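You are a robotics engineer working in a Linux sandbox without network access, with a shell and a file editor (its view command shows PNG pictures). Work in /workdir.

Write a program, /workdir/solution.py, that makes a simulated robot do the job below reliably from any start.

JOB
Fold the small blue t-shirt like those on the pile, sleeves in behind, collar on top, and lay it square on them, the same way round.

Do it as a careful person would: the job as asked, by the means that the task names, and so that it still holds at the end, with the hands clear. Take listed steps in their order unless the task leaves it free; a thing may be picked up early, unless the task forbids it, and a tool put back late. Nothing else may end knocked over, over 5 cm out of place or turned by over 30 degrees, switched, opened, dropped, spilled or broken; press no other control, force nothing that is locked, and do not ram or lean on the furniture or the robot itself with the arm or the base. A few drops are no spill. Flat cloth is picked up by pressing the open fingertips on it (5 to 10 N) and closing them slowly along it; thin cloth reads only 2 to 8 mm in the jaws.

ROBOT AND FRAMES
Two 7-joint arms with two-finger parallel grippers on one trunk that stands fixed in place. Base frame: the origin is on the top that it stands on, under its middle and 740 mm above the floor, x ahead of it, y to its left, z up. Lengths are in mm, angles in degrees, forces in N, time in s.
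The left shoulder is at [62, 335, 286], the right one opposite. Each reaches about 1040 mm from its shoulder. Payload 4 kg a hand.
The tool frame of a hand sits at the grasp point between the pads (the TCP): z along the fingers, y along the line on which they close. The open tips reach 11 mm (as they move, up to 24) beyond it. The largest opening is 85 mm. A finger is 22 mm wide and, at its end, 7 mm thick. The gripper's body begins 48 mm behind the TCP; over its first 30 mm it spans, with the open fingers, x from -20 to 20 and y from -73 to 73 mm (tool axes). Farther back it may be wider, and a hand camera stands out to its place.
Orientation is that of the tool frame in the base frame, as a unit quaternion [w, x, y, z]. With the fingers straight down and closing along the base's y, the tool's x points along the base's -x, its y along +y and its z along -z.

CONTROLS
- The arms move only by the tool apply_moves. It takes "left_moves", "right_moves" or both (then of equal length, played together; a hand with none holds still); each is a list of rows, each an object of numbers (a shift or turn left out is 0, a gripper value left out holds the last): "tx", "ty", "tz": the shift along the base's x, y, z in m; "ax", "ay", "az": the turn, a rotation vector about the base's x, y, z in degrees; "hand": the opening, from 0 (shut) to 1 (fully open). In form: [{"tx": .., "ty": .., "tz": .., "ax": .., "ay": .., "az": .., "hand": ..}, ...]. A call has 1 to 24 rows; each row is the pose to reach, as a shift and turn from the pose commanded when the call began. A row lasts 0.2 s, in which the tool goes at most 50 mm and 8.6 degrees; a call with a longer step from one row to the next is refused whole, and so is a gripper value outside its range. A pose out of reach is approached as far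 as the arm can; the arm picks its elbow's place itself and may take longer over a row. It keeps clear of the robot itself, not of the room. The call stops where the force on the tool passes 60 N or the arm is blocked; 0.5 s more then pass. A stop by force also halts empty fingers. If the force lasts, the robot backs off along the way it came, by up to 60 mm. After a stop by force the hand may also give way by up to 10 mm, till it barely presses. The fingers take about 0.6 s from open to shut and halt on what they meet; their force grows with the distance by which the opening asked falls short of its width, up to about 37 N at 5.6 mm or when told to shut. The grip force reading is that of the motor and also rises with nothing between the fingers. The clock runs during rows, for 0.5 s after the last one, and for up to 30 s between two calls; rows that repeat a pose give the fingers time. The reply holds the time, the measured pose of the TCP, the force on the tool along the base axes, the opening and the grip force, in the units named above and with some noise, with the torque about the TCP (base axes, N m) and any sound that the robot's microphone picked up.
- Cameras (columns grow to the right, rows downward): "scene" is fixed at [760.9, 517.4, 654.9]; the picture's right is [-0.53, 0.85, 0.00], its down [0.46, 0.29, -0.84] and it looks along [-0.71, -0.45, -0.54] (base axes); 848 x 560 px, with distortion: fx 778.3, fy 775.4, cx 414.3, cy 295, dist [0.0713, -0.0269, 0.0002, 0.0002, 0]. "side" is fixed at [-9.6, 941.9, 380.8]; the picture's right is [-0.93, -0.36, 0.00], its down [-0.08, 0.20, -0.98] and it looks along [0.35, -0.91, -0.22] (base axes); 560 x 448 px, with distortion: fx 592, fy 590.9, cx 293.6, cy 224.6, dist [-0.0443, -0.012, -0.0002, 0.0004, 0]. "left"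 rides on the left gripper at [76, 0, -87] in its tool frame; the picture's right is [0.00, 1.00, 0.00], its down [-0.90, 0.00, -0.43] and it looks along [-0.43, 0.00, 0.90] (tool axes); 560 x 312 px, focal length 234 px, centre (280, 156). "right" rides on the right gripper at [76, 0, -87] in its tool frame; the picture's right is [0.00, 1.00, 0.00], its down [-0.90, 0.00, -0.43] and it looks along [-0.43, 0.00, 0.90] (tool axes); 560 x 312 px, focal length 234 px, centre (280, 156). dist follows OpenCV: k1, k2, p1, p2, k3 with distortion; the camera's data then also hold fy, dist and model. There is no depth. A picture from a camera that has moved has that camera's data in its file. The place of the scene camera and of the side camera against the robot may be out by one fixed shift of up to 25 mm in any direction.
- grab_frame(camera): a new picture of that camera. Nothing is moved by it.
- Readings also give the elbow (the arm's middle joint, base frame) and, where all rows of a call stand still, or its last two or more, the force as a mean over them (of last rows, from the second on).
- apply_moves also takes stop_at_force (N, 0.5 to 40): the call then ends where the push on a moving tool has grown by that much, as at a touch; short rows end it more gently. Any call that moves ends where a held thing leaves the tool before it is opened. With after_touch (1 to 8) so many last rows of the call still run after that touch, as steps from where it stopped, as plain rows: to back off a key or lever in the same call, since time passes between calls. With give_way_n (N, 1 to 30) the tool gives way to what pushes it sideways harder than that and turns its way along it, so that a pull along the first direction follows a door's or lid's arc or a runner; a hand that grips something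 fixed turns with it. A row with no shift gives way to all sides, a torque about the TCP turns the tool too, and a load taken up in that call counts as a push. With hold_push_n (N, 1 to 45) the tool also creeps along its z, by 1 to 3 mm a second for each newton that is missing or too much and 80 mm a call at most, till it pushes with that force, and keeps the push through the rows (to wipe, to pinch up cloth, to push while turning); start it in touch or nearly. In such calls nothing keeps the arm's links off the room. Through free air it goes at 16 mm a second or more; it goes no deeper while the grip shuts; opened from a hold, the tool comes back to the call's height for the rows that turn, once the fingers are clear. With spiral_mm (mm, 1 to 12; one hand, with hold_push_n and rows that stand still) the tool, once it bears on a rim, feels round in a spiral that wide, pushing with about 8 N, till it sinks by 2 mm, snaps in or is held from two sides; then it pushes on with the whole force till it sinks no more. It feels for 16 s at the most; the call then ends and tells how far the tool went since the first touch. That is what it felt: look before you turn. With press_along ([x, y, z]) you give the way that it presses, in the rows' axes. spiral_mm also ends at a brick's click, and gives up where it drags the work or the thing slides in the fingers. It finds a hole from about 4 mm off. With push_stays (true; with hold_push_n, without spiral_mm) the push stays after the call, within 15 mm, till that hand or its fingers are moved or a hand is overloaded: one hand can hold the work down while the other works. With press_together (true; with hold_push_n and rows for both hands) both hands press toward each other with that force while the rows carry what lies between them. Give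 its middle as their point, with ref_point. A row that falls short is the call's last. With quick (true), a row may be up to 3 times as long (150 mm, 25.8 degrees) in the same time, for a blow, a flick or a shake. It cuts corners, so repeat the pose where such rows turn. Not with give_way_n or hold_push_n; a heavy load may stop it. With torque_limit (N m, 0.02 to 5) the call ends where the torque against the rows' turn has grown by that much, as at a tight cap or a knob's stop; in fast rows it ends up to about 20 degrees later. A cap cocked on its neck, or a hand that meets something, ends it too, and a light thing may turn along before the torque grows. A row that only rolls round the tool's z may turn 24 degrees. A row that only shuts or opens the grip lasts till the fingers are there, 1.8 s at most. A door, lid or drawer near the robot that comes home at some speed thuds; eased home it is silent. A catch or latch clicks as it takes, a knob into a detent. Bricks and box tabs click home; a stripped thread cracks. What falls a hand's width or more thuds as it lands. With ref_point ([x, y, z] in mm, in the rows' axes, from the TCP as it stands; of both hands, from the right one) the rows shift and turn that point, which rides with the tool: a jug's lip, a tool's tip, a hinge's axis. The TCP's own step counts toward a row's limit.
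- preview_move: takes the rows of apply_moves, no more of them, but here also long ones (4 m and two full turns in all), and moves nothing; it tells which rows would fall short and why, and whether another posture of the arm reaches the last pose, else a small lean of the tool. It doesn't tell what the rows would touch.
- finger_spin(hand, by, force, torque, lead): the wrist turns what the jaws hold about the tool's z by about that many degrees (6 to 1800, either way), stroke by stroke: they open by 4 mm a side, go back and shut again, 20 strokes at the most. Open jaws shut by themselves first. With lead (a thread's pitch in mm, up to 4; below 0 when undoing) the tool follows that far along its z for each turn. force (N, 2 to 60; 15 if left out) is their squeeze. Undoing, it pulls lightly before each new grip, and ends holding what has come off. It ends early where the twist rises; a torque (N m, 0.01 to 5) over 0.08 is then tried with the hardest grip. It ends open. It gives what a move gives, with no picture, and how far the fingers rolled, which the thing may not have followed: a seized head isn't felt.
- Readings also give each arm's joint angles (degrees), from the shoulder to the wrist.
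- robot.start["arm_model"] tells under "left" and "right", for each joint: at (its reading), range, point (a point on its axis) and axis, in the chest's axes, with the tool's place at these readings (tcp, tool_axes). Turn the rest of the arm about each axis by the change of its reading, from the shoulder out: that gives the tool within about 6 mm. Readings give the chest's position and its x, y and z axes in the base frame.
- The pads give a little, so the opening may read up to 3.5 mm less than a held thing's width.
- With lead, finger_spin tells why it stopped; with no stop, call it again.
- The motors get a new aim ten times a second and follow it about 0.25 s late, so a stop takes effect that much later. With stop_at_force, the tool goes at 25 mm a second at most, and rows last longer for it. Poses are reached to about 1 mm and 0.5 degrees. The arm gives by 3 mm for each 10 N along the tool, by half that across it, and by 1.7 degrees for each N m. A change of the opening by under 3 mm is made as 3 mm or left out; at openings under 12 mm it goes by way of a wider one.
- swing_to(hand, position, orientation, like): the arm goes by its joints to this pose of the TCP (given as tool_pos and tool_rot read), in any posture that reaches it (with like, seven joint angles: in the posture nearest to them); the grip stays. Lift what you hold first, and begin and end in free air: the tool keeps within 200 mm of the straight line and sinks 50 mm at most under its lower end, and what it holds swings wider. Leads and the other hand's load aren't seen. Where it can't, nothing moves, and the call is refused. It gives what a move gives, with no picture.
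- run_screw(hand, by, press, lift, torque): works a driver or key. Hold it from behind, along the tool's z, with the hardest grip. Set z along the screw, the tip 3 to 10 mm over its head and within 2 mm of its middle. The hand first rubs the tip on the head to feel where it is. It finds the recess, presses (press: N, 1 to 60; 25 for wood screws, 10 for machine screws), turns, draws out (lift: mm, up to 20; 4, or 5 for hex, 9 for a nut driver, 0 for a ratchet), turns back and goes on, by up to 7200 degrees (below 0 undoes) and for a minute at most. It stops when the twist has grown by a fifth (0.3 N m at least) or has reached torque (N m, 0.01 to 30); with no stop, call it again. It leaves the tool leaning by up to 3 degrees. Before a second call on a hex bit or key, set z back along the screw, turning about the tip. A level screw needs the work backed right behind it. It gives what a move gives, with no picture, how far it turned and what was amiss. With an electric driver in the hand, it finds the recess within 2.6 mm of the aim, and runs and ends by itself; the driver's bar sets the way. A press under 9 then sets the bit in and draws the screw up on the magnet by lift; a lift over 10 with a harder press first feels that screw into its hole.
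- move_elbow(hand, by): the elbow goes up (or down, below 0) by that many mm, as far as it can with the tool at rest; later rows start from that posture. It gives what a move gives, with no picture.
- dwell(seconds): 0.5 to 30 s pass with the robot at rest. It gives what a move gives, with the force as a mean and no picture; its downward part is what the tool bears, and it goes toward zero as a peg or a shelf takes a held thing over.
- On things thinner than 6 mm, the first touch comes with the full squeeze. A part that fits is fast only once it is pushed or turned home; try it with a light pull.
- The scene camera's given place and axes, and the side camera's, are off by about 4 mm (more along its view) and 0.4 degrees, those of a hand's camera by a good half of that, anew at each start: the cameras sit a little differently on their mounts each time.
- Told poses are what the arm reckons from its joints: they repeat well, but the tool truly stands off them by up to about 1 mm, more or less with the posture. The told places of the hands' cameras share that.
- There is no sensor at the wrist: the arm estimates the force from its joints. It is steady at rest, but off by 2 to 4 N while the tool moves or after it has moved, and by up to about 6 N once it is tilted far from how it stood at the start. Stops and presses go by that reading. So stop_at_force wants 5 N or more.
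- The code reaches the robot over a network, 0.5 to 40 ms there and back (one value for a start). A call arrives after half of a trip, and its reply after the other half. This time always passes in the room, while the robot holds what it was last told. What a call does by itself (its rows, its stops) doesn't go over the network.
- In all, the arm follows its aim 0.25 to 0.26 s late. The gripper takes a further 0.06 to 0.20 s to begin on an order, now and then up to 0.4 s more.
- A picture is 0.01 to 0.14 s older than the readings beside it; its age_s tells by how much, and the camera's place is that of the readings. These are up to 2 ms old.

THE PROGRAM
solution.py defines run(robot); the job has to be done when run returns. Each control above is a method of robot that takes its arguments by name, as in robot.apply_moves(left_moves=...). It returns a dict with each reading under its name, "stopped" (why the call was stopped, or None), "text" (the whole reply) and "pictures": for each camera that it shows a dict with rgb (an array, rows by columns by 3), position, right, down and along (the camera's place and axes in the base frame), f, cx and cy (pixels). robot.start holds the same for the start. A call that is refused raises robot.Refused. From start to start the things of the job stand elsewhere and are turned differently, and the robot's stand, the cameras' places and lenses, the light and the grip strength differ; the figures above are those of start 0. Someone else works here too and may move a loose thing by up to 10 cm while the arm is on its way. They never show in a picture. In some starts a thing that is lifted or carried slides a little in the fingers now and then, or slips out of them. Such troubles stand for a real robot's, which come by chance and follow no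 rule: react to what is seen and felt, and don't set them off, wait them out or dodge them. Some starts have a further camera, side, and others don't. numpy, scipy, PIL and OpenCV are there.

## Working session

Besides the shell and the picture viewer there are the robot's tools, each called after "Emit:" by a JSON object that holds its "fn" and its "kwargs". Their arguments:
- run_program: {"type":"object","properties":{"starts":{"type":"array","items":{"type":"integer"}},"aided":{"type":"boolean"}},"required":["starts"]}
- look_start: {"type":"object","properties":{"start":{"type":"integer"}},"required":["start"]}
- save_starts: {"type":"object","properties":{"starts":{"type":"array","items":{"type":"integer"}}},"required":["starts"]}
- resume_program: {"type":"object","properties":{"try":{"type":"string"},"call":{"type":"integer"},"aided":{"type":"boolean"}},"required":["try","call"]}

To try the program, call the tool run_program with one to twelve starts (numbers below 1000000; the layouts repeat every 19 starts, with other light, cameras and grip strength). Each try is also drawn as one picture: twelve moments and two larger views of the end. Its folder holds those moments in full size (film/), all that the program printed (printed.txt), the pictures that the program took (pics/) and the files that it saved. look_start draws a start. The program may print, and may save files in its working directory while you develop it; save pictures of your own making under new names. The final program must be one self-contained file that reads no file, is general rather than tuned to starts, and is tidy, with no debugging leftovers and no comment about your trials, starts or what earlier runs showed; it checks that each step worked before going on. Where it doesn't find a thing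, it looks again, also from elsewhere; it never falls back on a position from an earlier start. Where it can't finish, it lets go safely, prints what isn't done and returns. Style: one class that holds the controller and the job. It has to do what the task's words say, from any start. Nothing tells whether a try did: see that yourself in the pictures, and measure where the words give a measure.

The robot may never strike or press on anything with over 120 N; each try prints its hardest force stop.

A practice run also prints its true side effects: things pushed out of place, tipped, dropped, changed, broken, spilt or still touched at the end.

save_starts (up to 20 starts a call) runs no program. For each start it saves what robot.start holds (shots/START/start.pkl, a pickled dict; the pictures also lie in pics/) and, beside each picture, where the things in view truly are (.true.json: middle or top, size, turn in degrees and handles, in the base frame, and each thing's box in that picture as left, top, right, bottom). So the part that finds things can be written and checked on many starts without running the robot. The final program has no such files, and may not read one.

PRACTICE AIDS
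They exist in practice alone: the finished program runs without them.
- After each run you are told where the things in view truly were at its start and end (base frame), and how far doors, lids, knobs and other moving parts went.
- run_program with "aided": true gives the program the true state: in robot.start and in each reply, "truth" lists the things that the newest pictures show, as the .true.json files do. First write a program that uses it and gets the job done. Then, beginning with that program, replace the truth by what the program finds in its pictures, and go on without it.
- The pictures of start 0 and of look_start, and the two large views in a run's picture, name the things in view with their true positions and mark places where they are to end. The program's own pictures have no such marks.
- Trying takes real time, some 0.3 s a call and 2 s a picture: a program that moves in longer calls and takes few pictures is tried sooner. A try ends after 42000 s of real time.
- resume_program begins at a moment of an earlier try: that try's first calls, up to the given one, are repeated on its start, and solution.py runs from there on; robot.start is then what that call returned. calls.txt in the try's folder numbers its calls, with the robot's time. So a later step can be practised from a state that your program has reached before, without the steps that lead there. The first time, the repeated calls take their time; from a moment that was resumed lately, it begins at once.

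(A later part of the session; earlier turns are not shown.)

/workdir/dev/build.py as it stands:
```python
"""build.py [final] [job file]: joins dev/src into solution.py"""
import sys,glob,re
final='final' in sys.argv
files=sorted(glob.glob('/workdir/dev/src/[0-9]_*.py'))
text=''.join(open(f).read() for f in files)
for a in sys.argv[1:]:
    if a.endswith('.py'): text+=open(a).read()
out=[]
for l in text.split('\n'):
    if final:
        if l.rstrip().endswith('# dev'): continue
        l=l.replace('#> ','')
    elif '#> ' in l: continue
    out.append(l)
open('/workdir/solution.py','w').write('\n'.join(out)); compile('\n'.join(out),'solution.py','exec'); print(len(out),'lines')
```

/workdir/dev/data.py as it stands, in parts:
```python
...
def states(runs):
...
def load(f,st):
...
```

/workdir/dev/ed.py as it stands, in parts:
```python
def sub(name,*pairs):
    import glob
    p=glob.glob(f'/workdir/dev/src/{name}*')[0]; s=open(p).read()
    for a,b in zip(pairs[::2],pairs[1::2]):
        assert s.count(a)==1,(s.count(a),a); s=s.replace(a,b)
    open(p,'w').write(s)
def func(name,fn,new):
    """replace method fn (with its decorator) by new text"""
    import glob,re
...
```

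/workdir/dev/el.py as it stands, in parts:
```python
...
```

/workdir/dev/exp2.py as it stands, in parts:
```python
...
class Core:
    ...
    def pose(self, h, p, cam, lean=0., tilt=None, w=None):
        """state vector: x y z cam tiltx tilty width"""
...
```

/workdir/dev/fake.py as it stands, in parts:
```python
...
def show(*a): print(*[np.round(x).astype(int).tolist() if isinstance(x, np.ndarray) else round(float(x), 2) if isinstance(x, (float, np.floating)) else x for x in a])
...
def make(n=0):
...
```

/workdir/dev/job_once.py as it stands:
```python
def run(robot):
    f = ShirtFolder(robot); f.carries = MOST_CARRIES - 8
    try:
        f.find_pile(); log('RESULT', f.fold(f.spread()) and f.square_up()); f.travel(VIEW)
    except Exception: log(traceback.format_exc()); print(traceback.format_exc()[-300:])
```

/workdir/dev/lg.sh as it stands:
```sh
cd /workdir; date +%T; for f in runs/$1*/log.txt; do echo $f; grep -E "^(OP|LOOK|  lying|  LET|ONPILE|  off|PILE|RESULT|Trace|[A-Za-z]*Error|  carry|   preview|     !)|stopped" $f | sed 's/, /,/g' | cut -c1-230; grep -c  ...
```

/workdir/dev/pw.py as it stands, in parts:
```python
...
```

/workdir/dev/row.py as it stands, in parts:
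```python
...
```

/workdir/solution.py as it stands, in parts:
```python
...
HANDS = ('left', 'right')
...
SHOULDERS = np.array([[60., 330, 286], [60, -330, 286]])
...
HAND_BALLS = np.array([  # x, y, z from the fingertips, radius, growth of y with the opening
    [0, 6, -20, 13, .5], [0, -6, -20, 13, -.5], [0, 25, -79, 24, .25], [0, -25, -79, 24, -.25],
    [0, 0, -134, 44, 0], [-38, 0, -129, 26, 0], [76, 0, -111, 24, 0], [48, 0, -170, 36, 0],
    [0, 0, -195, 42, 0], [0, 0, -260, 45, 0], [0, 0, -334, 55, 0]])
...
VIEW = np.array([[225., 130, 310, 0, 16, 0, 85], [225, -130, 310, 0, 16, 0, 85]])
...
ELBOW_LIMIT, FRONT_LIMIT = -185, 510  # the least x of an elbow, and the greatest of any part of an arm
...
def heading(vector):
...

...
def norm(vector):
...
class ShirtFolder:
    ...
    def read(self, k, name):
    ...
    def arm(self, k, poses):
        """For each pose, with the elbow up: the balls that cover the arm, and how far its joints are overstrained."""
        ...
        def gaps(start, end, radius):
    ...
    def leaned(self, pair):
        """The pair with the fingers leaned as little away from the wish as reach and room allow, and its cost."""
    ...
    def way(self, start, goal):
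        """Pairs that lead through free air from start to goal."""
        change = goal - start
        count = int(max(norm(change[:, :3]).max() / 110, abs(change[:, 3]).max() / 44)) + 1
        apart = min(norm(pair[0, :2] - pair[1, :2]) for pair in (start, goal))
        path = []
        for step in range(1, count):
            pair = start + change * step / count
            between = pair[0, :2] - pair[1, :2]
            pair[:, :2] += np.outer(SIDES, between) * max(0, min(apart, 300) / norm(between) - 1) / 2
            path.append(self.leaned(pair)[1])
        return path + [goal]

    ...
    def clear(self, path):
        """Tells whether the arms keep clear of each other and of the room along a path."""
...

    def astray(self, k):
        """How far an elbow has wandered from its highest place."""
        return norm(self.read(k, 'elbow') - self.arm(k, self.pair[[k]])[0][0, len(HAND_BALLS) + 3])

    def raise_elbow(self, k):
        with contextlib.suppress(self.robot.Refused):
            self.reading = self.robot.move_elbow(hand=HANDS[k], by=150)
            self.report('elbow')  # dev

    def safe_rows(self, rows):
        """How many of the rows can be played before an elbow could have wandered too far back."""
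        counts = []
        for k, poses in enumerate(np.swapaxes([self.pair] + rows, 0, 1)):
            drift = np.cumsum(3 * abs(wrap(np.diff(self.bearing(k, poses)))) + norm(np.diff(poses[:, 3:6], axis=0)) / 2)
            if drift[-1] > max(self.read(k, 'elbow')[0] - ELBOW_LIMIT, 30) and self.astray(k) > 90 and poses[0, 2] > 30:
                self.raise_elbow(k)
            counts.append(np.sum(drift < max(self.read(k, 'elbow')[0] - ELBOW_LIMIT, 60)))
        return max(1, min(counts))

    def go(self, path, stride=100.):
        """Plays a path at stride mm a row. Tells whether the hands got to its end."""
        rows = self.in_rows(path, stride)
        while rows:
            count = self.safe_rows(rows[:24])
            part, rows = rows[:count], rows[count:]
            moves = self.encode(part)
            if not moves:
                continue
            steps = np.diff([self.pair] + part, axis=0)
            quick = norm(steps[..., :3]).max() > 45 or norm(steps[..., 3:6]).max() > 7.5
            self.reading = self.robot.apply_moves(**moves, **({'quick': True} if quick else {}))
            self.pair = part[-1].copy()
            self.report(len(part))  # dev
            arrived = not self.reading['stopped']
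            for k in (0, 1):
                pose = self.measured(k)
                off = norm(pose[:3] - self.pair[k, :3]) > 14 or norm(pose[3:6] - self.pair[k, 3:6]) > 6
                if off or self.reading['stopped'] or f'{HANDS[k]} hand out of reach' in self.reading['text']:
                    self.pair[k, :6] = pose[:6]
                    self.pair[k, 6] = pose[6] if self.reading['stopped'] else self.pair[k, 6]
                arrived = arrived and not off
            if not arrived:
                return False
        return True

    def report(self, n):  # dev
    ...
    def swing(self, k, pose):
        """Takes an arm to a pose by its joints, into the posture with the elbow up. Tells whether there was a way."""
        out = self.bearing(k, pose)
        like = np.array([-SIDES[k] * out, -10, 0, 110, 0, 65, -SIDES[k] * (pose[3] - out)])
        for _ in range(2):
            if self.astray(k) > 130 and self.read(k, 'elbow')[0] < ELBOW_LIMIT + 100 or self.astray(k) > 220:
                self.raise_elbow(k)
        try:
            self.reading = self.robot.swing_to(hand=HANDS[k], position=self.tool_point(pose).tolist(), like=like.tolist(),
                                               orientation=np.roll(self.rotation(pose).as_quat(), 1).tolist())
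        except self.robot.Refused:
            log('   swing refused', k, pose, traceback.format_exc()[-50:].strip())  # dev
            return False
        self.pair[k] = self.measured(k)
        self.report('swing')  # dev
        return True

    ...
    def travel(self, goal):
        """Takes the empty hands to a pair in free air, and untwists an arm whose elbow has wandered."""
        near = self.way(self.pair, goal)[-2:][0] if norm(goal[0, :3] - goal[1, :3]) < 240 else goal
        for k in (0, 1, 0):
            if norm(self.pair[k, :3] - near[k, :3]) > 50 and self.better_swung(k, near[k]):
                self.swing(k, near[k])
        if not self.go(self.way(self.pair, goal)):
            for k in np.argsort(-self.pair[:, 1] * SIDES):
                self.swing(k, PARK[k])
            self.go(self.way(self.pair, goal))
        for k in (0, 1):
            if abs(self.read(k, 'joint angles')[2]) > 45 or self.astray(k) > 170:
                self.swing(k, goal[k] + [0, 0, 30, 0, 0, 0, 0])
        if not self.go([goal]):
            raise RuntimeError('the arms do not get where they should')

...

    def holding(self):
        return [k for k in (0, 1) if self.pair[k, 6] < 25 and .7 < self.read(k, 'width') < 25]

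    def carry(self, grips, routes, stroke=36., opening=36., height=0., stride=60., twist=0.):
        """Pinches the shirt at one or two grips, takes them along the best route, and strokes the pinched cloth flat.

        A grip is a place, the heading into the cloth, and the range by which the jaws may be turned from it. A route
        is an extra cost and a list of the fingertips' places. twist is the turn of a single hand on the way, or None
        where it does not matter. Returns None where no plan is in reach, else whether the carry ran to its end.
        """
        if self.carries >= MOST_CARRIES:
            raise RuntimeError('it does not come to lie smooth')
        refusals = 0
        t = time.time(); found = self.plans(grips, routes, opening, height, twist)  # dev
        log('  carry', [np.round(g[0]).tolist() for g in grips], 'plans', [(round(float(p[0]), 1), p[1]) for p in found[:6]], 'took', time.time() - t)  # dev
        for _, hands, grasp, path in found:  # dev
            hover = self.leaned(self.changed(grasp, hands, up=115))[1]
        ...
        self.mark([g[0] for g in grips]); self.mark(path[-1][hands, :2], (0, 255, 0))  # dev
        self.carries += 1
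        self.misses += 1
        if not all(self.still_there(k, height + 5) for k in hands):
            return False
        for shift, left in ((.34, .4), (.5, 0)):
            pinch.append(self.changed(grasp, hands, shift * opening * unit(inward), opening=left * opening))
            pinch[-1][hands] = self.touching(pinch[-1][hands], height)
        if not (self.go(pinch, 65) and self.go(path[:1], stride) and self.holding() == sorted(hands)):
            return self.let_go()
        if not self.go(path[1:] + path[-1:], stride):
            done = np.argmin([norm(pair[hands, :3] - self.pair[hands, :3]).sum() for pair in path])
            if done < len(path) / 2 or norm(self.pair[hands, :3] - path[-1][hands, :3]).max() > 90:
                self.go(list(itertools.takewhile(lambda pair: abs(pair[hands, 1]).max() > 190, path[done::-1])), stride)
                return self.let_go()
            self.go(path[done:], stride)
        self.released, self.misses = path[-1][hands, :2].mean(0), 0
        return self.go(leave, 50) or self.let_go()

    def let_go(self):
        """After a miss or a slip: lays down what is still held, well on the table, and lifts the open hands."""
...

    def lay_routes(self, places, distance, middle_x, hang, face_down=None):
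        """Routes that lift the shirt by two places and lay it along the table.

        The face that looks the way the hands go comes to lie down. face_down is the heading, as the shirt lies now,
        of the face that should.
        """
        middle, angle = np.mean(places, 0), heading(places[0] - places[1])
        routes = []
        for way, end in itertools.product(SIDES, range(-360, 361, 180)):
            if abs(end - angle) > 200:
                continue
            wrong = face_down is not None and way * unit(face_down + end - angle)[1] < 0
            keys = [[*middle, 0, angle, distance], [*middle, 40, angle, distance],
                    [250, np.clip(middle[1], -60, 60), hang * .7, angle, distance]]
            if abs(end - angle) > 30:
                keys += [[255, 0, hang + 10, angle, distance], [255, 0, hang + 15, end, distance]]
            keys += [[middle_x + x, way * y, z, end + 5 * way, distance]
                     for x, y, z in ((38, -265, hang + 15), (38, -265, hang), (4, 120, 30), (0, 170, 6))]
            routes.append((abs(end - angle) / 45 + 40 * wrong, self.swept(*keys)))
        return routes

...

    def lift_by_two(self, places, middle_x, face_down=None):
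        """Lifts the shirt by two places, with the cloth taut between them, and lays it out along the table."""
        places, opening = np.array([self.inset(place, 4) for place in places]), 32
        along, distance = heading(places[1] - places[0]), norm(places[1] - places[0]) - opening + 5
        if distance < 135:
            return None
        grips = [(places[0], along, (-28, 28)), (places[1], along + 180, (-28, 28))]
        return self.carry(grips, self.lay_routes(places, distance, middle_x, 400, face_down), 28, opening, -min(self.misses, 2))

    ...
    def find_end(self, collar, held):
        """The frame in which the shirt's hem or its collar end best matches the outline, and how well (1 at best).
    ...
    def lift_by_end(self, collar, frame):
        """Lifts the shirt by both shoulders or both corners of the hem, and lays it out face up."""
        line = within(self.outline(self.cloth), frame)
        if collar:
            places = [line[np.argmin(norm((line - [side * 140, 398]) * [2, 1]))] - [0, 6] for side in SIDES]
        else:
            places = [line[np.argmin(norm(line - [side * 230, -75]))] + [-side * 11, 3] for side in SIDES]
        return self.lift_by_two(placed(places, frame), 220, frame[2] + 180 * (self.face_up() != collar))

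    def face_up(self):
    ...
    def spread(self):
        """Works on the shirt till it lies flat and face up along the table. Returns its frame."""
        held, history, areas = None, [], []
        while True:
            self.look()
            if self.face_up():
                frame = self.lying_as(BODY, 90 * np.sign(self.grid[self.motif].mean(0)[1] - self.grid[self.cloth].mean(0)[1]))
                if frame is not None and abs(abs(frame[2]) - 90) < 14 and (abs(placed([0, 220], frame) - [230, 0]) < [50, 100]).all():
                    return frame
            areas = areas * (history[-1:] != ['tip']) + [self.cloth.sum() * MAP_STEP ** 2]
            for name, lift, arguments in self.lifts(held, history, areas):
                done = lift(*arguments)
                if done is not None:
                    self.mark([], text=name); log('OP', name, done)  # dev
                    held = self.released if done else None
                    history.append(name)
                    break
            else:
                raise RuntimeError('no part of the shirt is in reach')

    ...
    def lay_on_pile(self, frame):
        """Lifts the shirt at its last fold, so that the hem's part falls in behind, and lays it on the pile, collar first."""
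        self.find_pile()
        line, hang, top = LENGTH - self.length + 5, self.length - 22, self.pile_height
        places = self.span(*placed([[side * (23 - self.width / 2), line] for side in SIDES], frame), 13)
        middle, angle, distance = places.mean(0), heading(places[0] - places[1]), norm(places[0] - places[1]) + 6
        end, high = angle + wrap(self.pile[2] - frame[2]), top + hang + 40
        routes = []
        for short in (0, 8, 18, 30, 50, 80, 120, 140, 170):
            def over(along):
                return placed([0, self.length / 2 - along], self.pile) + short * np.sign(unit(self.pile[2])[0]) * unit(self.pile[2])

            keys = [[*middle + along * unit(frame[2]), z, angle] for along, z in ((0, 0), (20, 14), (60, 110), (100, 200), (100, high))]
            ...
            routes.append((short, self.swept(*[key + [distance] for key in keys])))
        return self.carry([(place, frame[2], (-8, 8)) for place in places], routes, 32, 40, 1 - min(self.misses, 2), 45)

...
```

```bash
cd /workdir/dev; cat > /tmp/e3.py <<'E'
import sys; sys.path.insert(0,'/workdir/dev')
from ed import *
func('2','astray','''
    def astray(self, k):
        """How far an elbow has wandered from its highest place, along x, y and z."""
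        return self.read(k, 'elbow') - self.arm(k, self.pair[[k]])[0][0, len(HAND_BALLS) + 3]
''')
func('2','raise_elbow','''
    def raise_elbow(self, k):
        """Brings up an elbow that has wandered back or down."""
        ahead, _, up = self.astray(k)
        if ahead < -50 and self.read(k, 'elbow')[0] < ELBOW_LIMIT + 110 or up < -100:
            with contextlib.suppress(self.robot.Refused):
                self.reading = self.robot.move_elbow(hand=HANDS[k], by=150)
                self.report('elbow')  # dev
''')
sub('2',' and self.astray(k) > 90 and poses',' and poses','- ELBOW_LIMIT, 60)))','- ELBOW_LIMIT, 90)))',
'''            if self.astray(k) > 130 and self.read(k, 'elbow')[0] < ELBOW_LIMIT + 100 or self.astray(k) > 220:
                self.raise_elbow(k)''','''            self.raise_elbow(k)''','or self.astray(k) > 170','or norm(self.astray(k)) > 170',
'''            path.append(self.leaned(pair)[1])
''','''            beside = np.maximum(0, 170 ** 2 - (pair[:, 1] - SHOULDERS[::-1, 1]) ** 2)
            pair[:, 0] = np.where(beside > 0, np.maximum(pair[:, 0], SHOULDERS[:, 0] + np.sqrt(beside)), pair[:, 0])
            path.append(self.leaned(pair)[1])
''','"""Pairs that lead through free air from start to goal."""','"""Pairs that lead through free air from start to goal, with each hand round the other hand and its arm\'s foot."""',
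"self.pair[k, 6] = pose[6] if self.reading['stopped'] else self.pair[k, 6]","self.pair[k, 6] = pose[6] if self.reading['stopped'] or pose[6] > 12 else 0")
sub('4','''        return self.go(leave, 50) or self.let_go()''','''        if not self.go(leave, 50):
            self.let_go()
        return True''',
'stride=60., twist=0.):','stride=60., twist=0., least=.7):',
'''        where it does not matter. Returns None where no plan is in reach, else whether the carry ran to its end.''',
'''        where it does not matter, and least is the thickness that a good pinch has. Returns None where no plan is in
        reach, else whether the carry ran to its end.''',
'self.go(path[:1], stride) and self.holding() == sorted(hands)','self.go(path[:1], stride) and self.holding(least) == sorted(hands)',
"def holding(self):\n        return [k for k in (0, 1) if self.pair[k, 6] < 25 and .7 <","def holding(self, least=.7):\n        return [k for k in (0, 1) if self.pair[k, 6] < 25 and least <")
sub('5','def lay_routes(self, places, distance, middle_x, hang, face_down=None):','def lay_routes(self, places, distance, middle_x, face_down, toward):',
'''        of the face that should.
        """
        middle, angle = np.mean(places, 0), heading(places[0] - places[1])''','''        of the face that should, and toward is the sign of y toward which the hands had better go.
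        """
        middle, angle, hang = np.mean(places, 0), heading(places[0] - places[1]), 400''',
'+ 40 * wrong,','+ 40 * wrong + 15 * (way == -toward),',
'def lift_by_two(self, places, middle_x, face_down=None):','def lift_by_two(self, places, middle_x, face_down=None, toward=0):',
'middle_x, 400, face_down)','middle_x, face_down, toward)',
'and lays it out face up."""','and lays it out face up, collar to the left."""',
'(self.face_up() != collar))','(self.face_up() != collar), 1 if collar else -1)',
'''        """Works on the shirt till it lies flat and face up along the table. Returns its frame."""
        held, history, areas = None, [], []''','''        """Works on the shirt till it lies flat and face up along the table. Returns its frame.

        The hands take it to the pile best with its collar to the left, so it is turned round where it can be.
        """
        held, history, areas, turns_left = None, [], [], 2''',
'''[50, 100]).all():
                    return frame
''','''[50, 100]).all():
                    if frame[2] > 0 or not turns_left:
                        return frame
                    turns_left -= 1
''')
sub('7','''        return self.carry([(place, frame[2], (-8, 8)) for place in places], routes, 32, 40, 1 - min(self.misses, 2), 45)''',
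'''        grips = [(place, frame[2], (-8, 8)) for place in places]
        return self.carry(grips, routes, 32, 40, 1 - 1.5 * min(self.misses, 2), 45, least=2 if self.misses else 4.5)''')
E
python3 /tmp/e3.py; python3 build.py job_once.py; sed -i 's/for short in (0, 8, 18, 30, 50, 80,/for short in (80,/' ../solution.py; cat > t13.py <<'E'
from data import *
import time
r,f=make(0); f.report=lambda n:0; gaps=[]
S.log=lambda *a: gaps.append(np.round(a[1:]).tolist()) if a[0]=='   gaps' else show(*a[2:]) if a[0]=='  carry' else 0
f.width,f.length,f.pile_height,f.pile=189,229,42,np.array([164,520,180.])
def travel(g): f.pair=g.copy()
f.travel=travel; f.holding=lambda *a:[0,1]; f.reachable=lambda p:True; ends=[]
f.go=lambda p,s=0:(p and (ends.append(p[-1]) or travel(p[-1]))) or True
for st in states(['021']):
    if st['area']>120000:
        load(f,st)
        for collar in (False,True):
            m,fr=f.find_end(collar,None)
            if m>.6 and (st['op']=='shoulders')==collar:
                f.pair=S.VIEW.copy(); gaps.clear(); f.carries=0; f.lift_by_end(collar,fr); show('   ',st['s'],st['n'],collar,f.face_up(),fr[2],'end y',ends[-1][:,1].mean(),len(gaps))
E
python3 t13.py
```

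```text
1040 lines
plans [(2.5, [1, 0]), (2.6, [1, 0]), (2.7, [1, 0]), (2.7, [1, 0]), (5.2, [0, 1]), (5.2, [0, 1])] took 6.72
    1 8 False True 87.92 end y -170.0 1
plans [(1.2, [1, 0]), (1.3, [1, 0]), (2.4, [1, 0]), (2.4, [1, 0]), (3.4, [0, 1]), (3.4, [0, 1])] took 5.43
    1 9 False True 84.72 end y -170.0 1
plans [(10.3, [1, 0]), (16.7, [1, 0]), (16.9, [1, 0]), (21.3, [1, 0]), (21.3, [1, 0]), (21.5, [0, 1])] took 6.74
    2 9 False True 259.67 end y -165.14 1
plans [(5.9, [1, 0]), (16.2, [1, 0]), (16.4, [1, 0]), (17.3, [1, 0]), (17.3, [1, 0]), (18.2, [0, 1])] took 6.57
    2 10 False True -83.31 end y -165.3 1
plans [(6.1, [1, 0]), (16.2, [1, 0]), (16.3, [1, 0]), (17.4, [1, 0]), (17.4, [1, 0]), (18.4, [0, 1])] took 5.94
    2 11 False True -84.54 end y -165.11 1
plans [(6.2, [1, 0]), (16.6, [1, 0]), (16.8, [1, 0]), (17.4, [1, 0]), (17.4, [1, 0]), (19.1, [0, 1])] took 5.28
    2 18 False True -83.99 end y -165.06 1
plans [(3.5, [1, 0]), (3.7, [1, 0]), (5.2, [1, 0]), (5.2, [1, 0]), (8.2, [0, 1]), (8.2, [0, 1])] took 4.69
    3 9 False True 92.95 end y -170.0 1
plans [(6.5, [1, 0]), (17.7, [1, 0]), (17.7, [1, 0]), (20.0, [1, 0]), (20.2, [1, 0]), (21.6, [0, 1])] took 4.68
    4 9 False True 276.0 end y -165.01 1
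plans [(6.1, [1, 0]), (16.2, [1, 0]), (16.3, [1, 0]), (17.3, [1, 0]), (17.3, [1, 0]), (18.4, [0, 1])] took 4.56
    6 17 False True -84.87 end y -165.14 1
plans [(9.5, [0, 1]), (15.8, [0, 1]), (15.8, [0, 1]), (18.7, [1, 0]), (18.8, [1, 0]), (20.7, [0, 1])] took 4.68
    7 5 True False 95.67 end y 175.72 1
plans [(7.3, [1, 0]), (16.1, [1, 0]), (16.2, [1, 0]), (18.3, [1, 0]), (18.3, [1, 0]), (18.4, [0, 1])] took 6.28
    7 6 False True -90.28 end y -164.88 1
plans [(6.2, [1, 0]), (16.2, [1, 0]), (16.3, [1, 0]), (17.5, [1, 0]), (17.5, [1, 0]), (18.5, [0, 1])] took 6.34
    7 7 False True -84.62 end y -165.03 1
plans [(10.3, [0, 1]), (16.7, [0, 1]), (16.9, [0, 1]), (21.3, [0, 1]), (21.3, [0, 1]), (21.9, [1, 0])] took 6.71
    7 17 True True 273.34 end y 165.14 1
plans [(10.3, [1, 0]), (16.8, [1, 0]), (17.1, [1, 0]), (21.3, [1, 0]), (21.3, [1, 0]), (21.5, [0, 1])] took 7.07
    7 18 False True 259.2 end y -165.48 1
plans [(1.3, [1, 0]), (1.6, [1, 0]), (4.4, [1, 0]), (4.4, [1, 0]), (5.2, [0, 1]), (5.2, [0, 1])] took 6.02
    9 6 False True 98.9 end y -170.0 1
plans [(1.8, [0, 1]), (2.0, [0, 1]), (3.2, [0, 1]), (3.2, [0, 1]), (6.4, [1, 0]), (6.4, [1, 0])] took 4.66
    9 7 True True 446.52 end y 170.0 1
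plans [(2.1, [1, 0]), (2.4, [1, 0]), (5.6, [1, 0]), (5.6, [1, 0]), (7.8, [0, 1]), (7.8, [0, 1])] took 5.29
    9 8 False True 97.66 end y -170.0 1
plans [(20.2, [1, 0]), (33.8, [1, 0]), (35.1, [1, 0]), (84.8, [1, 0]), (87.6, [1, 0]), (99.7, [1, 0])] took 1.77
    16 17 False False 8.38 end y -177.96 1
```

Emit:
{"fn": "resume_program", "kwargs": {"try": "012_start14", "call": 89, "aided": true}}

```text
start 14: the program ran to its end; ended at 408 s after 120 calls; force stops 0; side effects: none; picture: runs/025_start14/film.png
truly, at the start (base frame, mm): small blue t-shirt middle [144.0, -153.0, 26.0], its own corners (two of the hem, then the upper outer ends) [[159.0, -165.0, 1.0], [142.0, -100.0, 1.0], [130.0, -60.0, 5.0], [188.0, -242.0, 1.0]], the middle of its top edge [174.0, -42.0, 1.0], 24% lying open; folded old t-shirt middle [136.0, -520.0, 31.0], turned -89.0 degrees; folded old t-shirt middle [135.0, -528.0, 10.0], turned -91.0 degrees
truly, at the end (base frame, mm): small blue t-shirt middle [128.0, -529.0, 56.0], its own corners (two of the hem, then the upper outer ends) [[115.0, -490.0, 61.0], [70.0, -597.0, 67.0], [209.0, -577.0, 59.0], [238.0, -549.0, 43.0]], the middle of its top edge [257.0, -522.0, 35.0], 30% lying open
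```

```bash
cd /workdir/dev; bash lg.sh 025 | cut -c1-200; python3 el.py 025; python3 pw.py 025; python3 row.py 025 10
```

```text
00:53:17
runs/025_start14/log.txt
PILE [133,-521] 1.94 34.44 191.01 231.27
LOOK 1 area 140984 motif 1460 clock 199.7
  lying [217,178,-86] wrong 0.18 0.36 motif [-3,0] [0,2,0,1,1,0,0,1,1,2,1,1,1,0,1,-1,2,1,2,2,1,0,4,0,1,2,2,1,1,0,0,1]
  carry [[74.0,160.0],[362.0,184.0]] plans [(6.4,[1,0]),(16.2,[1,0]),(16.4,[1,0]),(17.6,[1,0]),(17.6,[1,0]),(19.4,[0,1])] took 5.22
OP hem True
LOOK 2 area 141144 motif 1468 clock 238.7
  lying [219,-178,83] wrong 0.24 0.57 motif [1,-2] [-3,-1,1,0,0,0,1,0,-1,0,-2,-1,-1,-1,-1,0,6,0,0,0,-1,-2,2,-1,0,3,1,-1,-2,-2,-1,-5]
  carry [[294.0,-176.0],[331.0,231.0]] plans [(0.1,[1,0]),(0.1,[1,0]),(0.2,[1,0]),(0.2,[1,0])] took 0.31
OP fold 0 True
LOOK 3 area 107244 motif 1428 clock 255.2
  lying [294,-188,86] wrong 0.19 0.36 motif [5,-2] [-3,-1,-1,1,1,2,2,3,-1,-1,-1,-2,0,0,2,0,-3,-1,-1,-1,2,-3,-1,1,-1,0,1,1,-2,-2,-2,-2,-1,-3]
  carry [[221.0,-173.0],[259.0,232.0]] plans [(2.2,[1,0]),(38.3,[1,0])] took 0.15
OP fold 1 True
LOOK 4 area 70356 motif 1464 clock 278.8
  lying [269,-188,85] wrong 0.28 0.53 motif [-6,-3] [-3,-3,-1,-1,3,-1,0,-1,0,1,1,2,2,1,0,0,-1,-2,-3,3,-4,-8,5,8,2,1,-2,-1,-1,-2,-1,0,2,4,7,10]
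  carry [[211.0,-53.0],[348.0,-64.0]] plans [(0.3,[0,1]),(0.3,[1,0]),(3.4,[0,1]),(3.5,[1,0]),(3.6,[0,1]),(5.0,[1,0])] took 0.71
OP fold 2 True
LOOK 5 area 50648 motif 1504 clock 310.2
  lying [272,-221,85] wrong 0.32 0.51 motif [-7,0] [-7,-3,-2,1,3,-1,4,10,3,3,0,0,-1,1,-1,3,-1,-2,6,4,-1,0,0,0,3,8,8,7]
PILE [134,-521] 1.8 35.16 189.71 230.59
  carry [[217.0,-5.0],[360.0,-16.0]] plans [(83.9,[0,1]),(106.8,[0,1]),(124.2,[0,1]),(144.3,[0,1]),(146.5,[0,1]),(153.3,[0,1])] took 7.12
OP fold 3 True
LOOK 6 area 36812 motif 1272 clock 378.7
ONPILE [4,60] -1.63 size [20,-23] [-10,-3,-3,-3,-5,-7,-8,-10,-10,-11,-16,-21,-12,-5,1,-5,-5,-3,-1,1,5,9,7,3,-1,-4,-11,-14,-18,-25,-26,-27,-23,-16,-17,-18,-5,7,11,11,7,1,-3,-5,-6,3,1,-6,-11]
  off 60.05 beyond [13,38,7,-65] False
  carry [[95.0,-523.0]] plans [(0.9,[1])] took 0.05
LOOK 7 area 43596 motif 1208 clock 391.2
ONPILE [9,14] -0.62 size [46,8] [-10,0,3,3,3,4,7,6,3,1,-4,-15,-14,-3,-6,-9,-5,-1,3,9,12,16,20,20,5,-1,-1,2,-1,0,0,-2,-1,6,5,5,18,15,11,6,1,-3,-7,-11,-3,3,0,-10,-16]
RESULT False
3
14 78 elbow x pct [-174. -120.  -66.   51.] z min 414 J3 [  9.  40. 139.] swings 15 []
025_start14 OP fold 0 True | l x315 cam-97 lean[0, 0] F5 w 4.4 4.4 4.4 ; r x278 cam83 lean[0, 0] F8 w 3.6 3.2 3.2
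025_start14 OP fold 1 True | l x275 cam-94 lean[1, 12] F6 w 3.6 3.6 3.6 ; r x236 cam82 lean[-1, -6] F7 w 3.6 3.6 3.6
025_start14 OP fold 2 True | l x214 cam-185 lean[3, 0] F7 w 4.8 4.0 4.0 ; r x348 cam-5 lean[-3, 0] F10 w 5.2 4.4 4.4
025_start14 OP fold 3 True | l x222 cam-1 lean[9, 0] F15 w 11.6 10.4 7.6 ; r x357 cam-5 lean[-12, 1] F10 w 8.8 8.4 7.6
025_start14 ONPILE [9, 14] -0.62 size [46, 8] [-10, | r x111 cam-90 lean[0, 9] F0 w 3.6 3.6 3.6
```

View /workdir/pics/m.png

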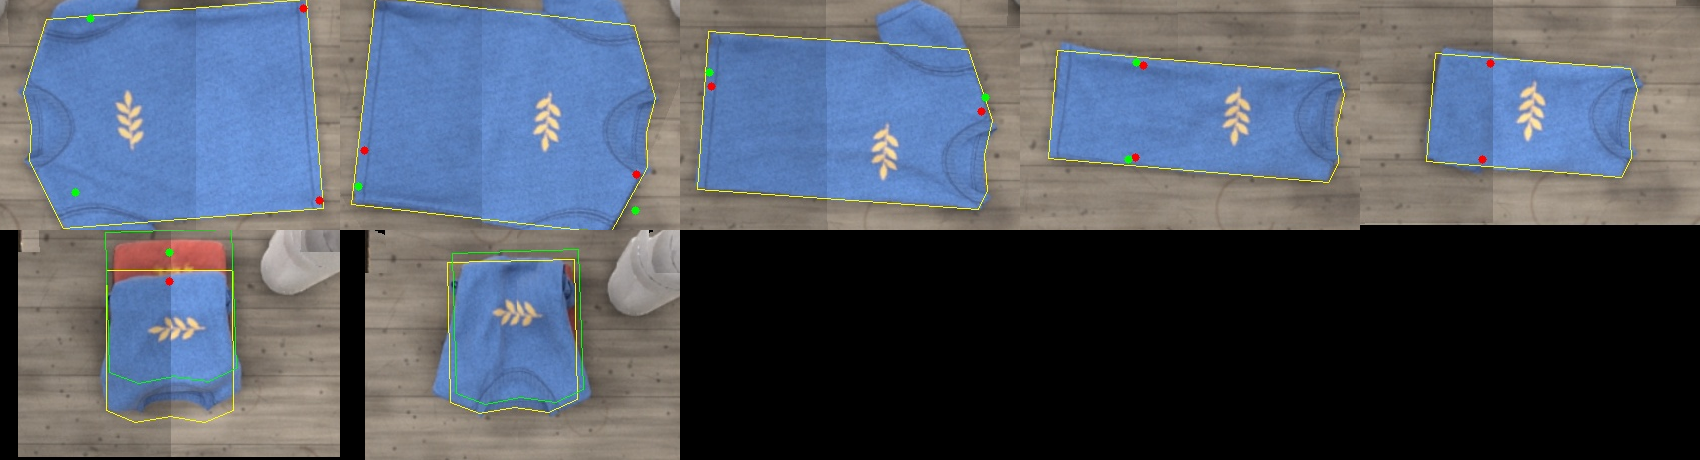

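```bash
cd /workdir/runs/025_start14; grep truth log.txt | tail -3 | cut -c35-330; ls pics | tail -12; python3 -c "
import cv2,glob,numpy as np
f=sorted(glob.glob('pics/*.png'))
a=[cv2.resize(cv2.imread(x)[:,100:460],None,fx=1.5,fy=1.5,interpolation=cv2.INTER_CUBIC) for x in (f[-5],f[-2],f[-1])]
g=sorted(glob.glob('film/*')); print(g)
b=cv2.imread('film.png')[600:]; b=cv2.resize(b,(1620,506))
cv2.imwrite('/tmp/a.jpg',np.vstack([np.hstack(a),b]))"
```

```text
shirt', 'centre': [295.0, 40.0, 12.0], 'corners': [[384.0, 194.0, 9.0], [222.0, 211.0, 5.0], [194.0, -74.0, 15.0], [353.0, -100.0, 18.0]], 'top_z': 32.0, 'own_corners': [[250.0, 29.0, 2.0], [351.0, -5.0, 5.0], [355.0, 104.0, 23.0], [308.0, 120.0, 13.0]], 'lies_open': 0.35, 'neck': [298.0, 208.0,
shirt', 'centre': [175.0, -521.0, 53.0], 'corners': [[295.0, -615.0, 31.0], [269.0, -411.0, 3.0], [82.0, -447.0, 58.0], [104.0, -605.0, 70.0]], 'top_z': 87.0, 'own_corners': [[160.0, -479.0, 59.0], [121.0, -592.0, 66.0], [262.0, -571.0, 49.0], [256.0, -542.0, 16.0]], 'lies_open': 0.28, 'neck': [
shirt', 'centre': [128.0, -529.0, 56.0], 'corners': [[232.0, -648.0, 56.0], [241.0, -415.0, 46.0], [36.0, -455.0, 57.0], [49.0, -604.0, 76.0]], 'top_z': 90.0, 'own_corners': [[115.0, -490.0, 61.0], [70.0, -597.0, 67.0], [209.0, -577.0, 59.0], [238.0, -549.0, 43.0]], 'lies_open': 0.3, 'neck': [25
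219_right.json
219_right.png
228_right.json
228_right.png
230_right.json
230_right.png
234_right.json
234_right.png
240_right.json
240_right.png
242_right.json
242_right.png
['film/00_166s.png', 'film/01_176s.png', 'film/02_210s.png', 'film/03_223s.png', 'film/04_237s.png', 'film/05_267s.png', 'film/06_284s.png', 'film/07_316s.png', 'film/08_340s.png', 'film/09_362s.png', 'film/10_407s.png', 'film/11_408s.png']
```

View /tmp/a.jpg

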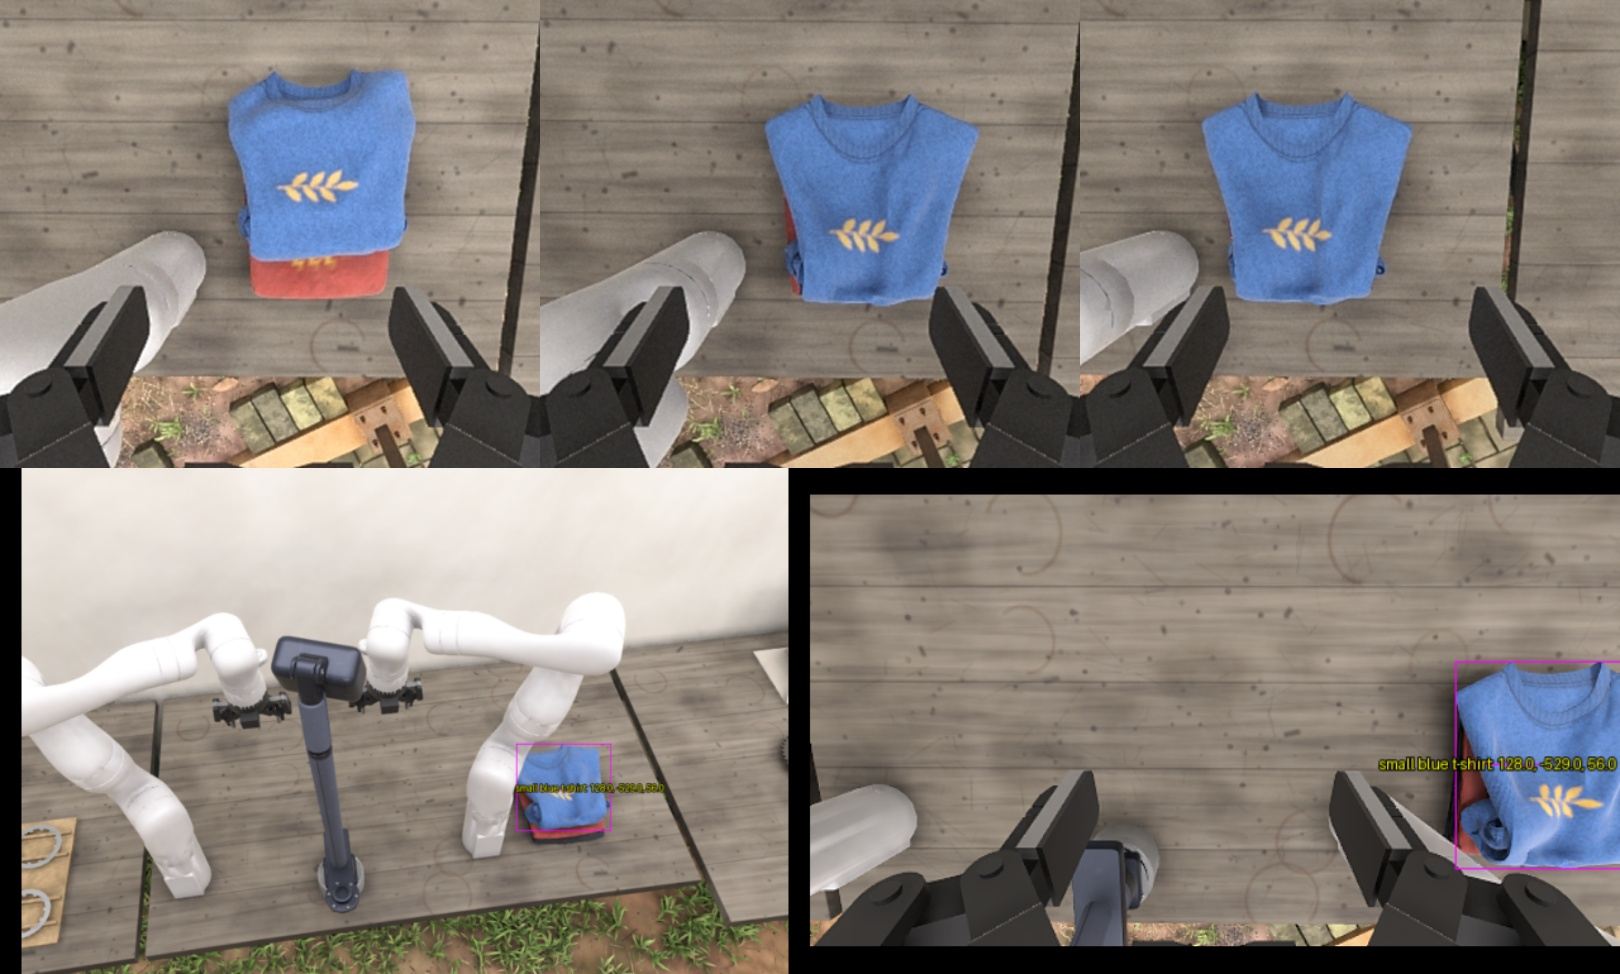

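```bash
cd /workdir/dev; for r in 015 016 017 018 019 020; do python3 row.py $r 3; cp ../pics/m.png /tmp/r$r.png; echo $r; grep -h -o "'corners.*'top_z': [0-9.]*" ../runs/${r}_*/log.txt | tail -2 | sed 's/\.0//g'; done; python3 -c "
import cv2,numpy as np
a=[cv2.imread(f'/tmp/r0{n}.png') for n in range(15,21)]
a=[cv2.copyMakeBorder(x,0,0,0,1020-x.shape[1],0) for x in a]
cv2.imwrite('/tmp/a.jpg',np.vstack([np.hstack(a[i:i+2]) for i in (0,2,4)]))"; diff ../runs/016*/solution.py ../runs/015*/solution.py | head -60
```

```text
015
'corners': [[325, -532, 2], [51, -388, 4], [26, -498, 61], [208, -652, 24]], 'top_z': 97
'corners': [[295, -462, 2], [0, -468, 18], [-26, -569, 47], [237, -643, 29]], 'top_z': 89
016
'corners': [[407, -45, 7], [366, 137, 13], [198, 120, 6], [197, -84, 30]], 'top_z': 36
'corners': [[409, -42, 8], [405, 98, 13], [162, 113, 37], [196, -78, 11]], 'top_z': 63
017
'corners': [[355, 218, 8], [339, 397, 24], [157, 396, 18], [171, 195, 15]], 'top_z': 39
'corners': [[349, 141, 5], [334, 336, 20], [132, 298, 31], [171, 109, 3]], 'top_z': 44
018
'corners': [[370, 105, 8], [348, 300, 21], [172, 300, 14], [189, 90, 16]], 'top_z': 42
'corners': [[370, 105, 8], [348, 300, 21], [172, 300, 14], [189, 90, 16]], 'top_z': 42
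019
'corners': [[373, 114, 9], [349, 308, 14], [161, 298, 5], [181, 99, 5]], 'top_z': 35
'corners': [[375, 75, 6], [360, 276, 21], [166, 277, 11], [193, 51, 4]], 'top_z': 44
020
'corners': [[377, -185, 9], [356, 103, 19], [193, 98, 7], [202, -194, 7]], 'top_z': 30
'corners': [[374, -105, 6], [358, 92, 8], [185, 88, 24], [180, -109, 15]], 'top_z': 44
742c742
<         ends = np.array([[width / 2 - 14, -30], [width / 2 - 14, 460]])
---
>         ends = np.array([[width / 2 - 10, -30], [width / 2 - 9, 460]])
754,768c754,757
<         places = self.span(*placed([[-width, 214], [width, 214]], frame), 14)
<         keys = [(20, 14), (-60, 85), (-160, 120), (-130, 170), (-70, 240), (20, 245), (60, 240), (60, 205), (-40, 105), (-110, 40), (-145, 14)]
<         for n in range(3):
<             taut = places + np.outer(SIDES, 3 * unit(heading(places[0] - places[1])))
<             route = [np.c_[taut + s * unit(frame[2]), [z, z]] for s, z in keys]
<             log('fold 3', self.carry([(p, frame[2], (-8, 8)) for p in places], [(0, route)], 36, 40, 1, 40))
<             self.look(14)
<             shape = self.trimmed(-width / 2, width / 2, LENGTH - length)
<             frame, points, misfit = self.locate(shape, frame[2])
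<             self.mark(placed(shape, frame), (0, 255, 255), line=True); log('packet', frame, misfit[::2])  # dev
<             places = np.array([self.span(*placed([[u, 100], [u, 400]], frame), 6)[0] for u in (-72, 72)])
<             keys = [(22, 14), (110, 110), (205, 200), (205, 245), (205, 245), (205, 205), (105, 105), (35, 40), (0, 14)]
<         grips, held = self.hold(self.span(*placed([[-width, 378], [width, 378]], frame), 3), 36)
<         keys = [(0, 14), (-80, 85), (-160, 165), (-160, 215), (-160, 215), (-160, 170), (-80, 85), (-25, 35), (0, 10)]
<         log('T2', self.carry(grips, [(0, [np.c_[held + s * unit(frame[2]), [z, z]] for s, z in keys])], 32, 36, 1, 40))
---
>         places = self.span(*placed([[-width, 216], [width, 216]], frame), 14)
>         keys = [(20, 14), (15, 45), (0, 80), (-45, 130), (-125, 165), (-235, 155), (-295, 95), (-330, 50), (-348, 25), (-358, 14)]
>         route = [np.c_[places + s * unit(frame[2]), [z, z]] for s, z in keys]
>         log('fold 3', self.carry([(p, frame[2], (-8, 8)) for p in places], [(0, route)], 36, 40, 1, 125))
769a759,762
>         shape = self.trimmed(-width / 2, width / 2, LENGTH - length)
>         frame, points, misfit = self.locate(shape, frame[2])
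>         self.mark(placed(shape, frame), (0, 255, 255), line=True); log('packet', frame, misfit[::2])  # dev
>         return frame
874c867,873
<         f.fold(flat(), 189, 229)
---
>         f.find_pile()
>         frame = f.fold(flat(), 189, 229)
>         log('transfer', f.transfer(frame))
>         for _ in range(2):
>             frame, misfit = f.see_on_pile()
>             log('slide', f.slide(frame))
>         f.see_on_pile()
```

View /tmp/a.jpg

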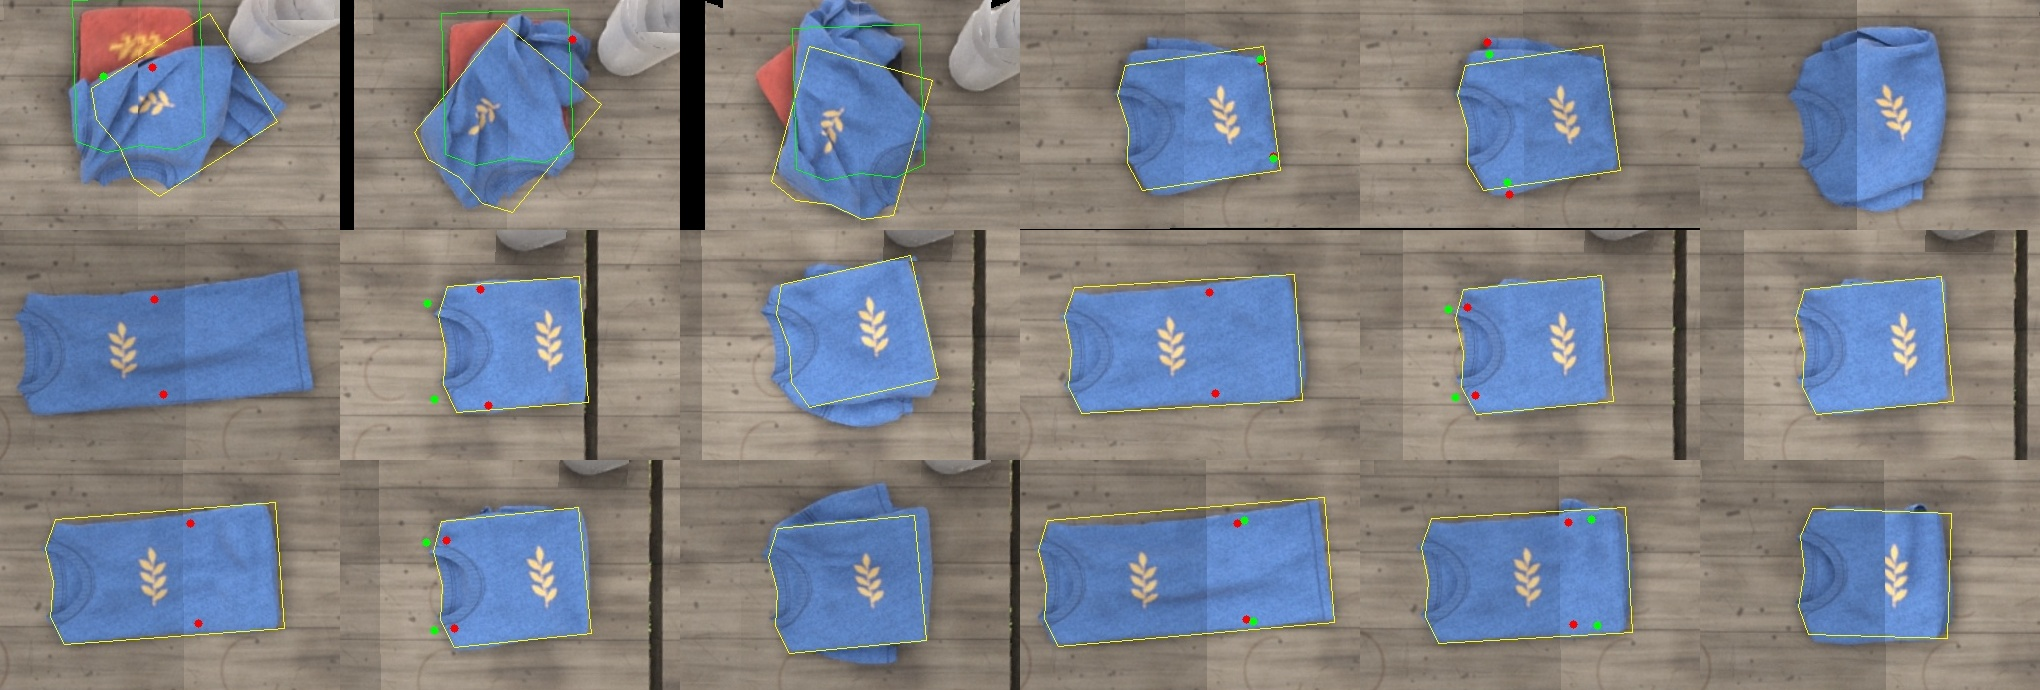

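```bash
cd /workdir/runs/025_start14; sed -n '/^LOOK 5/,/^LOOK 6/p' log.txt | grep -E "rows|PILE|hover" | tr '\n' ' '; echo; awk '$2>308 && $2<362' calls.txt | tr '\n' ';'; echo;  sed -n '/^LOOK 5/,/^LOOK 6/p' log.txt | sed -n '/hover/,$p' | sed 's/, /,/g' | cut -c1-140 | head -32
```

```text
  [316.2] rows swing real 1398    [324.2] rows swing real 1425    [324.9] rows 1 real 1426    [326.6] rows 2 real 1432  PILE [134, -521] 1.8 35.16 189.71 230.59   [340.1] rows swing real 1480    [341.6] rows 4 real 1487    [345.0] rows 8 real 1499    [352.3] rows swing real 1524    [353.0] rows 1 real 1527     hover wrong 4    hover wrong 0   [355.4] rows 5 real 1602    [356.1] rows 1 real 1629    [361.7] rows 24 real 1821    [365.5] rows 16 real 1961    [367.3] rows 6 real 2021    [373.4] rows swing real 2043    [377.6] rows 11 real 2058    [378.7] rows 2 real 2064  
167 309.4 s swing_to;168 310.2 s apply_moves;169 310.2 s grab_frame;170 310.2 s grab_frame;171 316.2 s swing_to;172 324.2 s swing_to;173 324.9 s apply_moves;174 324.9 s grab_frame;175 326.6 s apply_moves;176 326.6 s grab_frame;177 340.1 s swing_to;178 341.6 s apply_moves;179 345.0 s apply_moves;180 352.3 s swing_to;181 353.0 s apply_moves;182 353.0 s preview_move;183 353.1 s grab_frame;184 353.1 s grab_frame;185 355.4 s apply_moves;186 356.1 s apply_moves;187 361.7 s apply_moves;
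   hover wrong 4
   hover wrong 0
  [355.4] rows 5 real 1602 
      l [222,15,2,-1,9,0,0] err [1,-4,7,0] F [0,0,15] w 11.6 q [71,34,0,128,30,16,-98] el [142,113,637]
      r [357,4,3,-5,-12,1,0] err [1,0,5,0] F [0,-2,10] w 8.8 q [41,45,-1,97,-10,47,-39] el [289,-137,581]
  [356.1] rows 1 real 1629 
      l [216,15,15,-4,7,0,0] err [3,-1,1,0] F [4,0,1] w 10.4 q [66,33,-4,127,29,20,-92] el [155,125,641]
      r [365,3,16,-4,-10,1,0] err [-3,0,0,0] F [-4,1,0] w 8.4 q [42,44,0,97,-10,46,-40] el [281,-139,589]
  [361.7] rows 24 real 1821 
      l [307,-308,294,-88,4,-11,0] err [0,-2,0,0] F [0,-2,0] w 8.4 q [58,51,-44,34,36,90,8] el [240,60,554]
      r [312,-457,293,-88,-8,5,0] err [-1,0,0,0] F [0,4,0] w 7.6 q [3,4,35,102,-4,85,-55] el [97,-335,705]
  [365.5] rows 16 real 1961 
      l [123,-447,62,-88,-16,-19,0] err [5,-4,7,0] F [2,-2,6] w 7.6 q [65,73,-49,38,30,61,1] el [239,-29,414]
      r [128,-596,57,-88,1,0,0] err [-1,0,1,0] F [4,0,5] w 7.6 q [-49,23,37,136,-32,29,24] el [167,-462,671]
  [367.3] rows 6 real 2021 
      l [170,-448,187,-88,-31,-29,40] err [1,0,0,0] F [0,1,0] w 40.0 q [53,72,-63,34,21,68,12] el [304,16,423]
      r [175,-597,182,-88,1,0,40] err [-1,-1,1,0] F [0,1,-1] w 39.6 q [-25,6,47,123,-6,53,-12] el [99,-356,704]
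OP fold 3 True
  [373.4] rows swing real 2043 
      l [170,-448,187,-88,-31,-29,40] err [0,0,0,0] F [0,1,0] w 40.0 q [53,72,-63,34,21,68,12] el [304,16,423]
      r [140,-461,330,0,16,0,40] err [0,0,0,0] F [1,-1,-1] w 39.6 q [-90,-26,3,118,-15,88,93] el [53,-146,664]
  [377.6] rows 11 real 2058 
      l [300,430,330,0,5,0,85] err [1,0,1,0] F [-1,1,-1] w 85.2 q [-53,-11,-21,107,-7,79,33] el [5,267,698]
      r [139,-461,330,0,16,0,85] err [-1,0,0,0] F [2,0,-1] w 85.2 q [-90,-26,3,118,-14,88,93] el [53,-147,665]
  [378.7] rows 2 real 2064 
      l [300,430,330,0,5,0,85] err [1,0,1,0] F [-1,1,-1] w 85.2 q [-53,-11,-21,107,-7,79,33] el [5,267,698]
      r [139,-581,330,0,16,0,85] err [-1,0,-1,0] F [4,2,0] w 85.2 q [-89,-8,3,108,-15,82,95] el [54,-273,703]
LOOK 6 area 36812 motif 1272 clock 378.7
```

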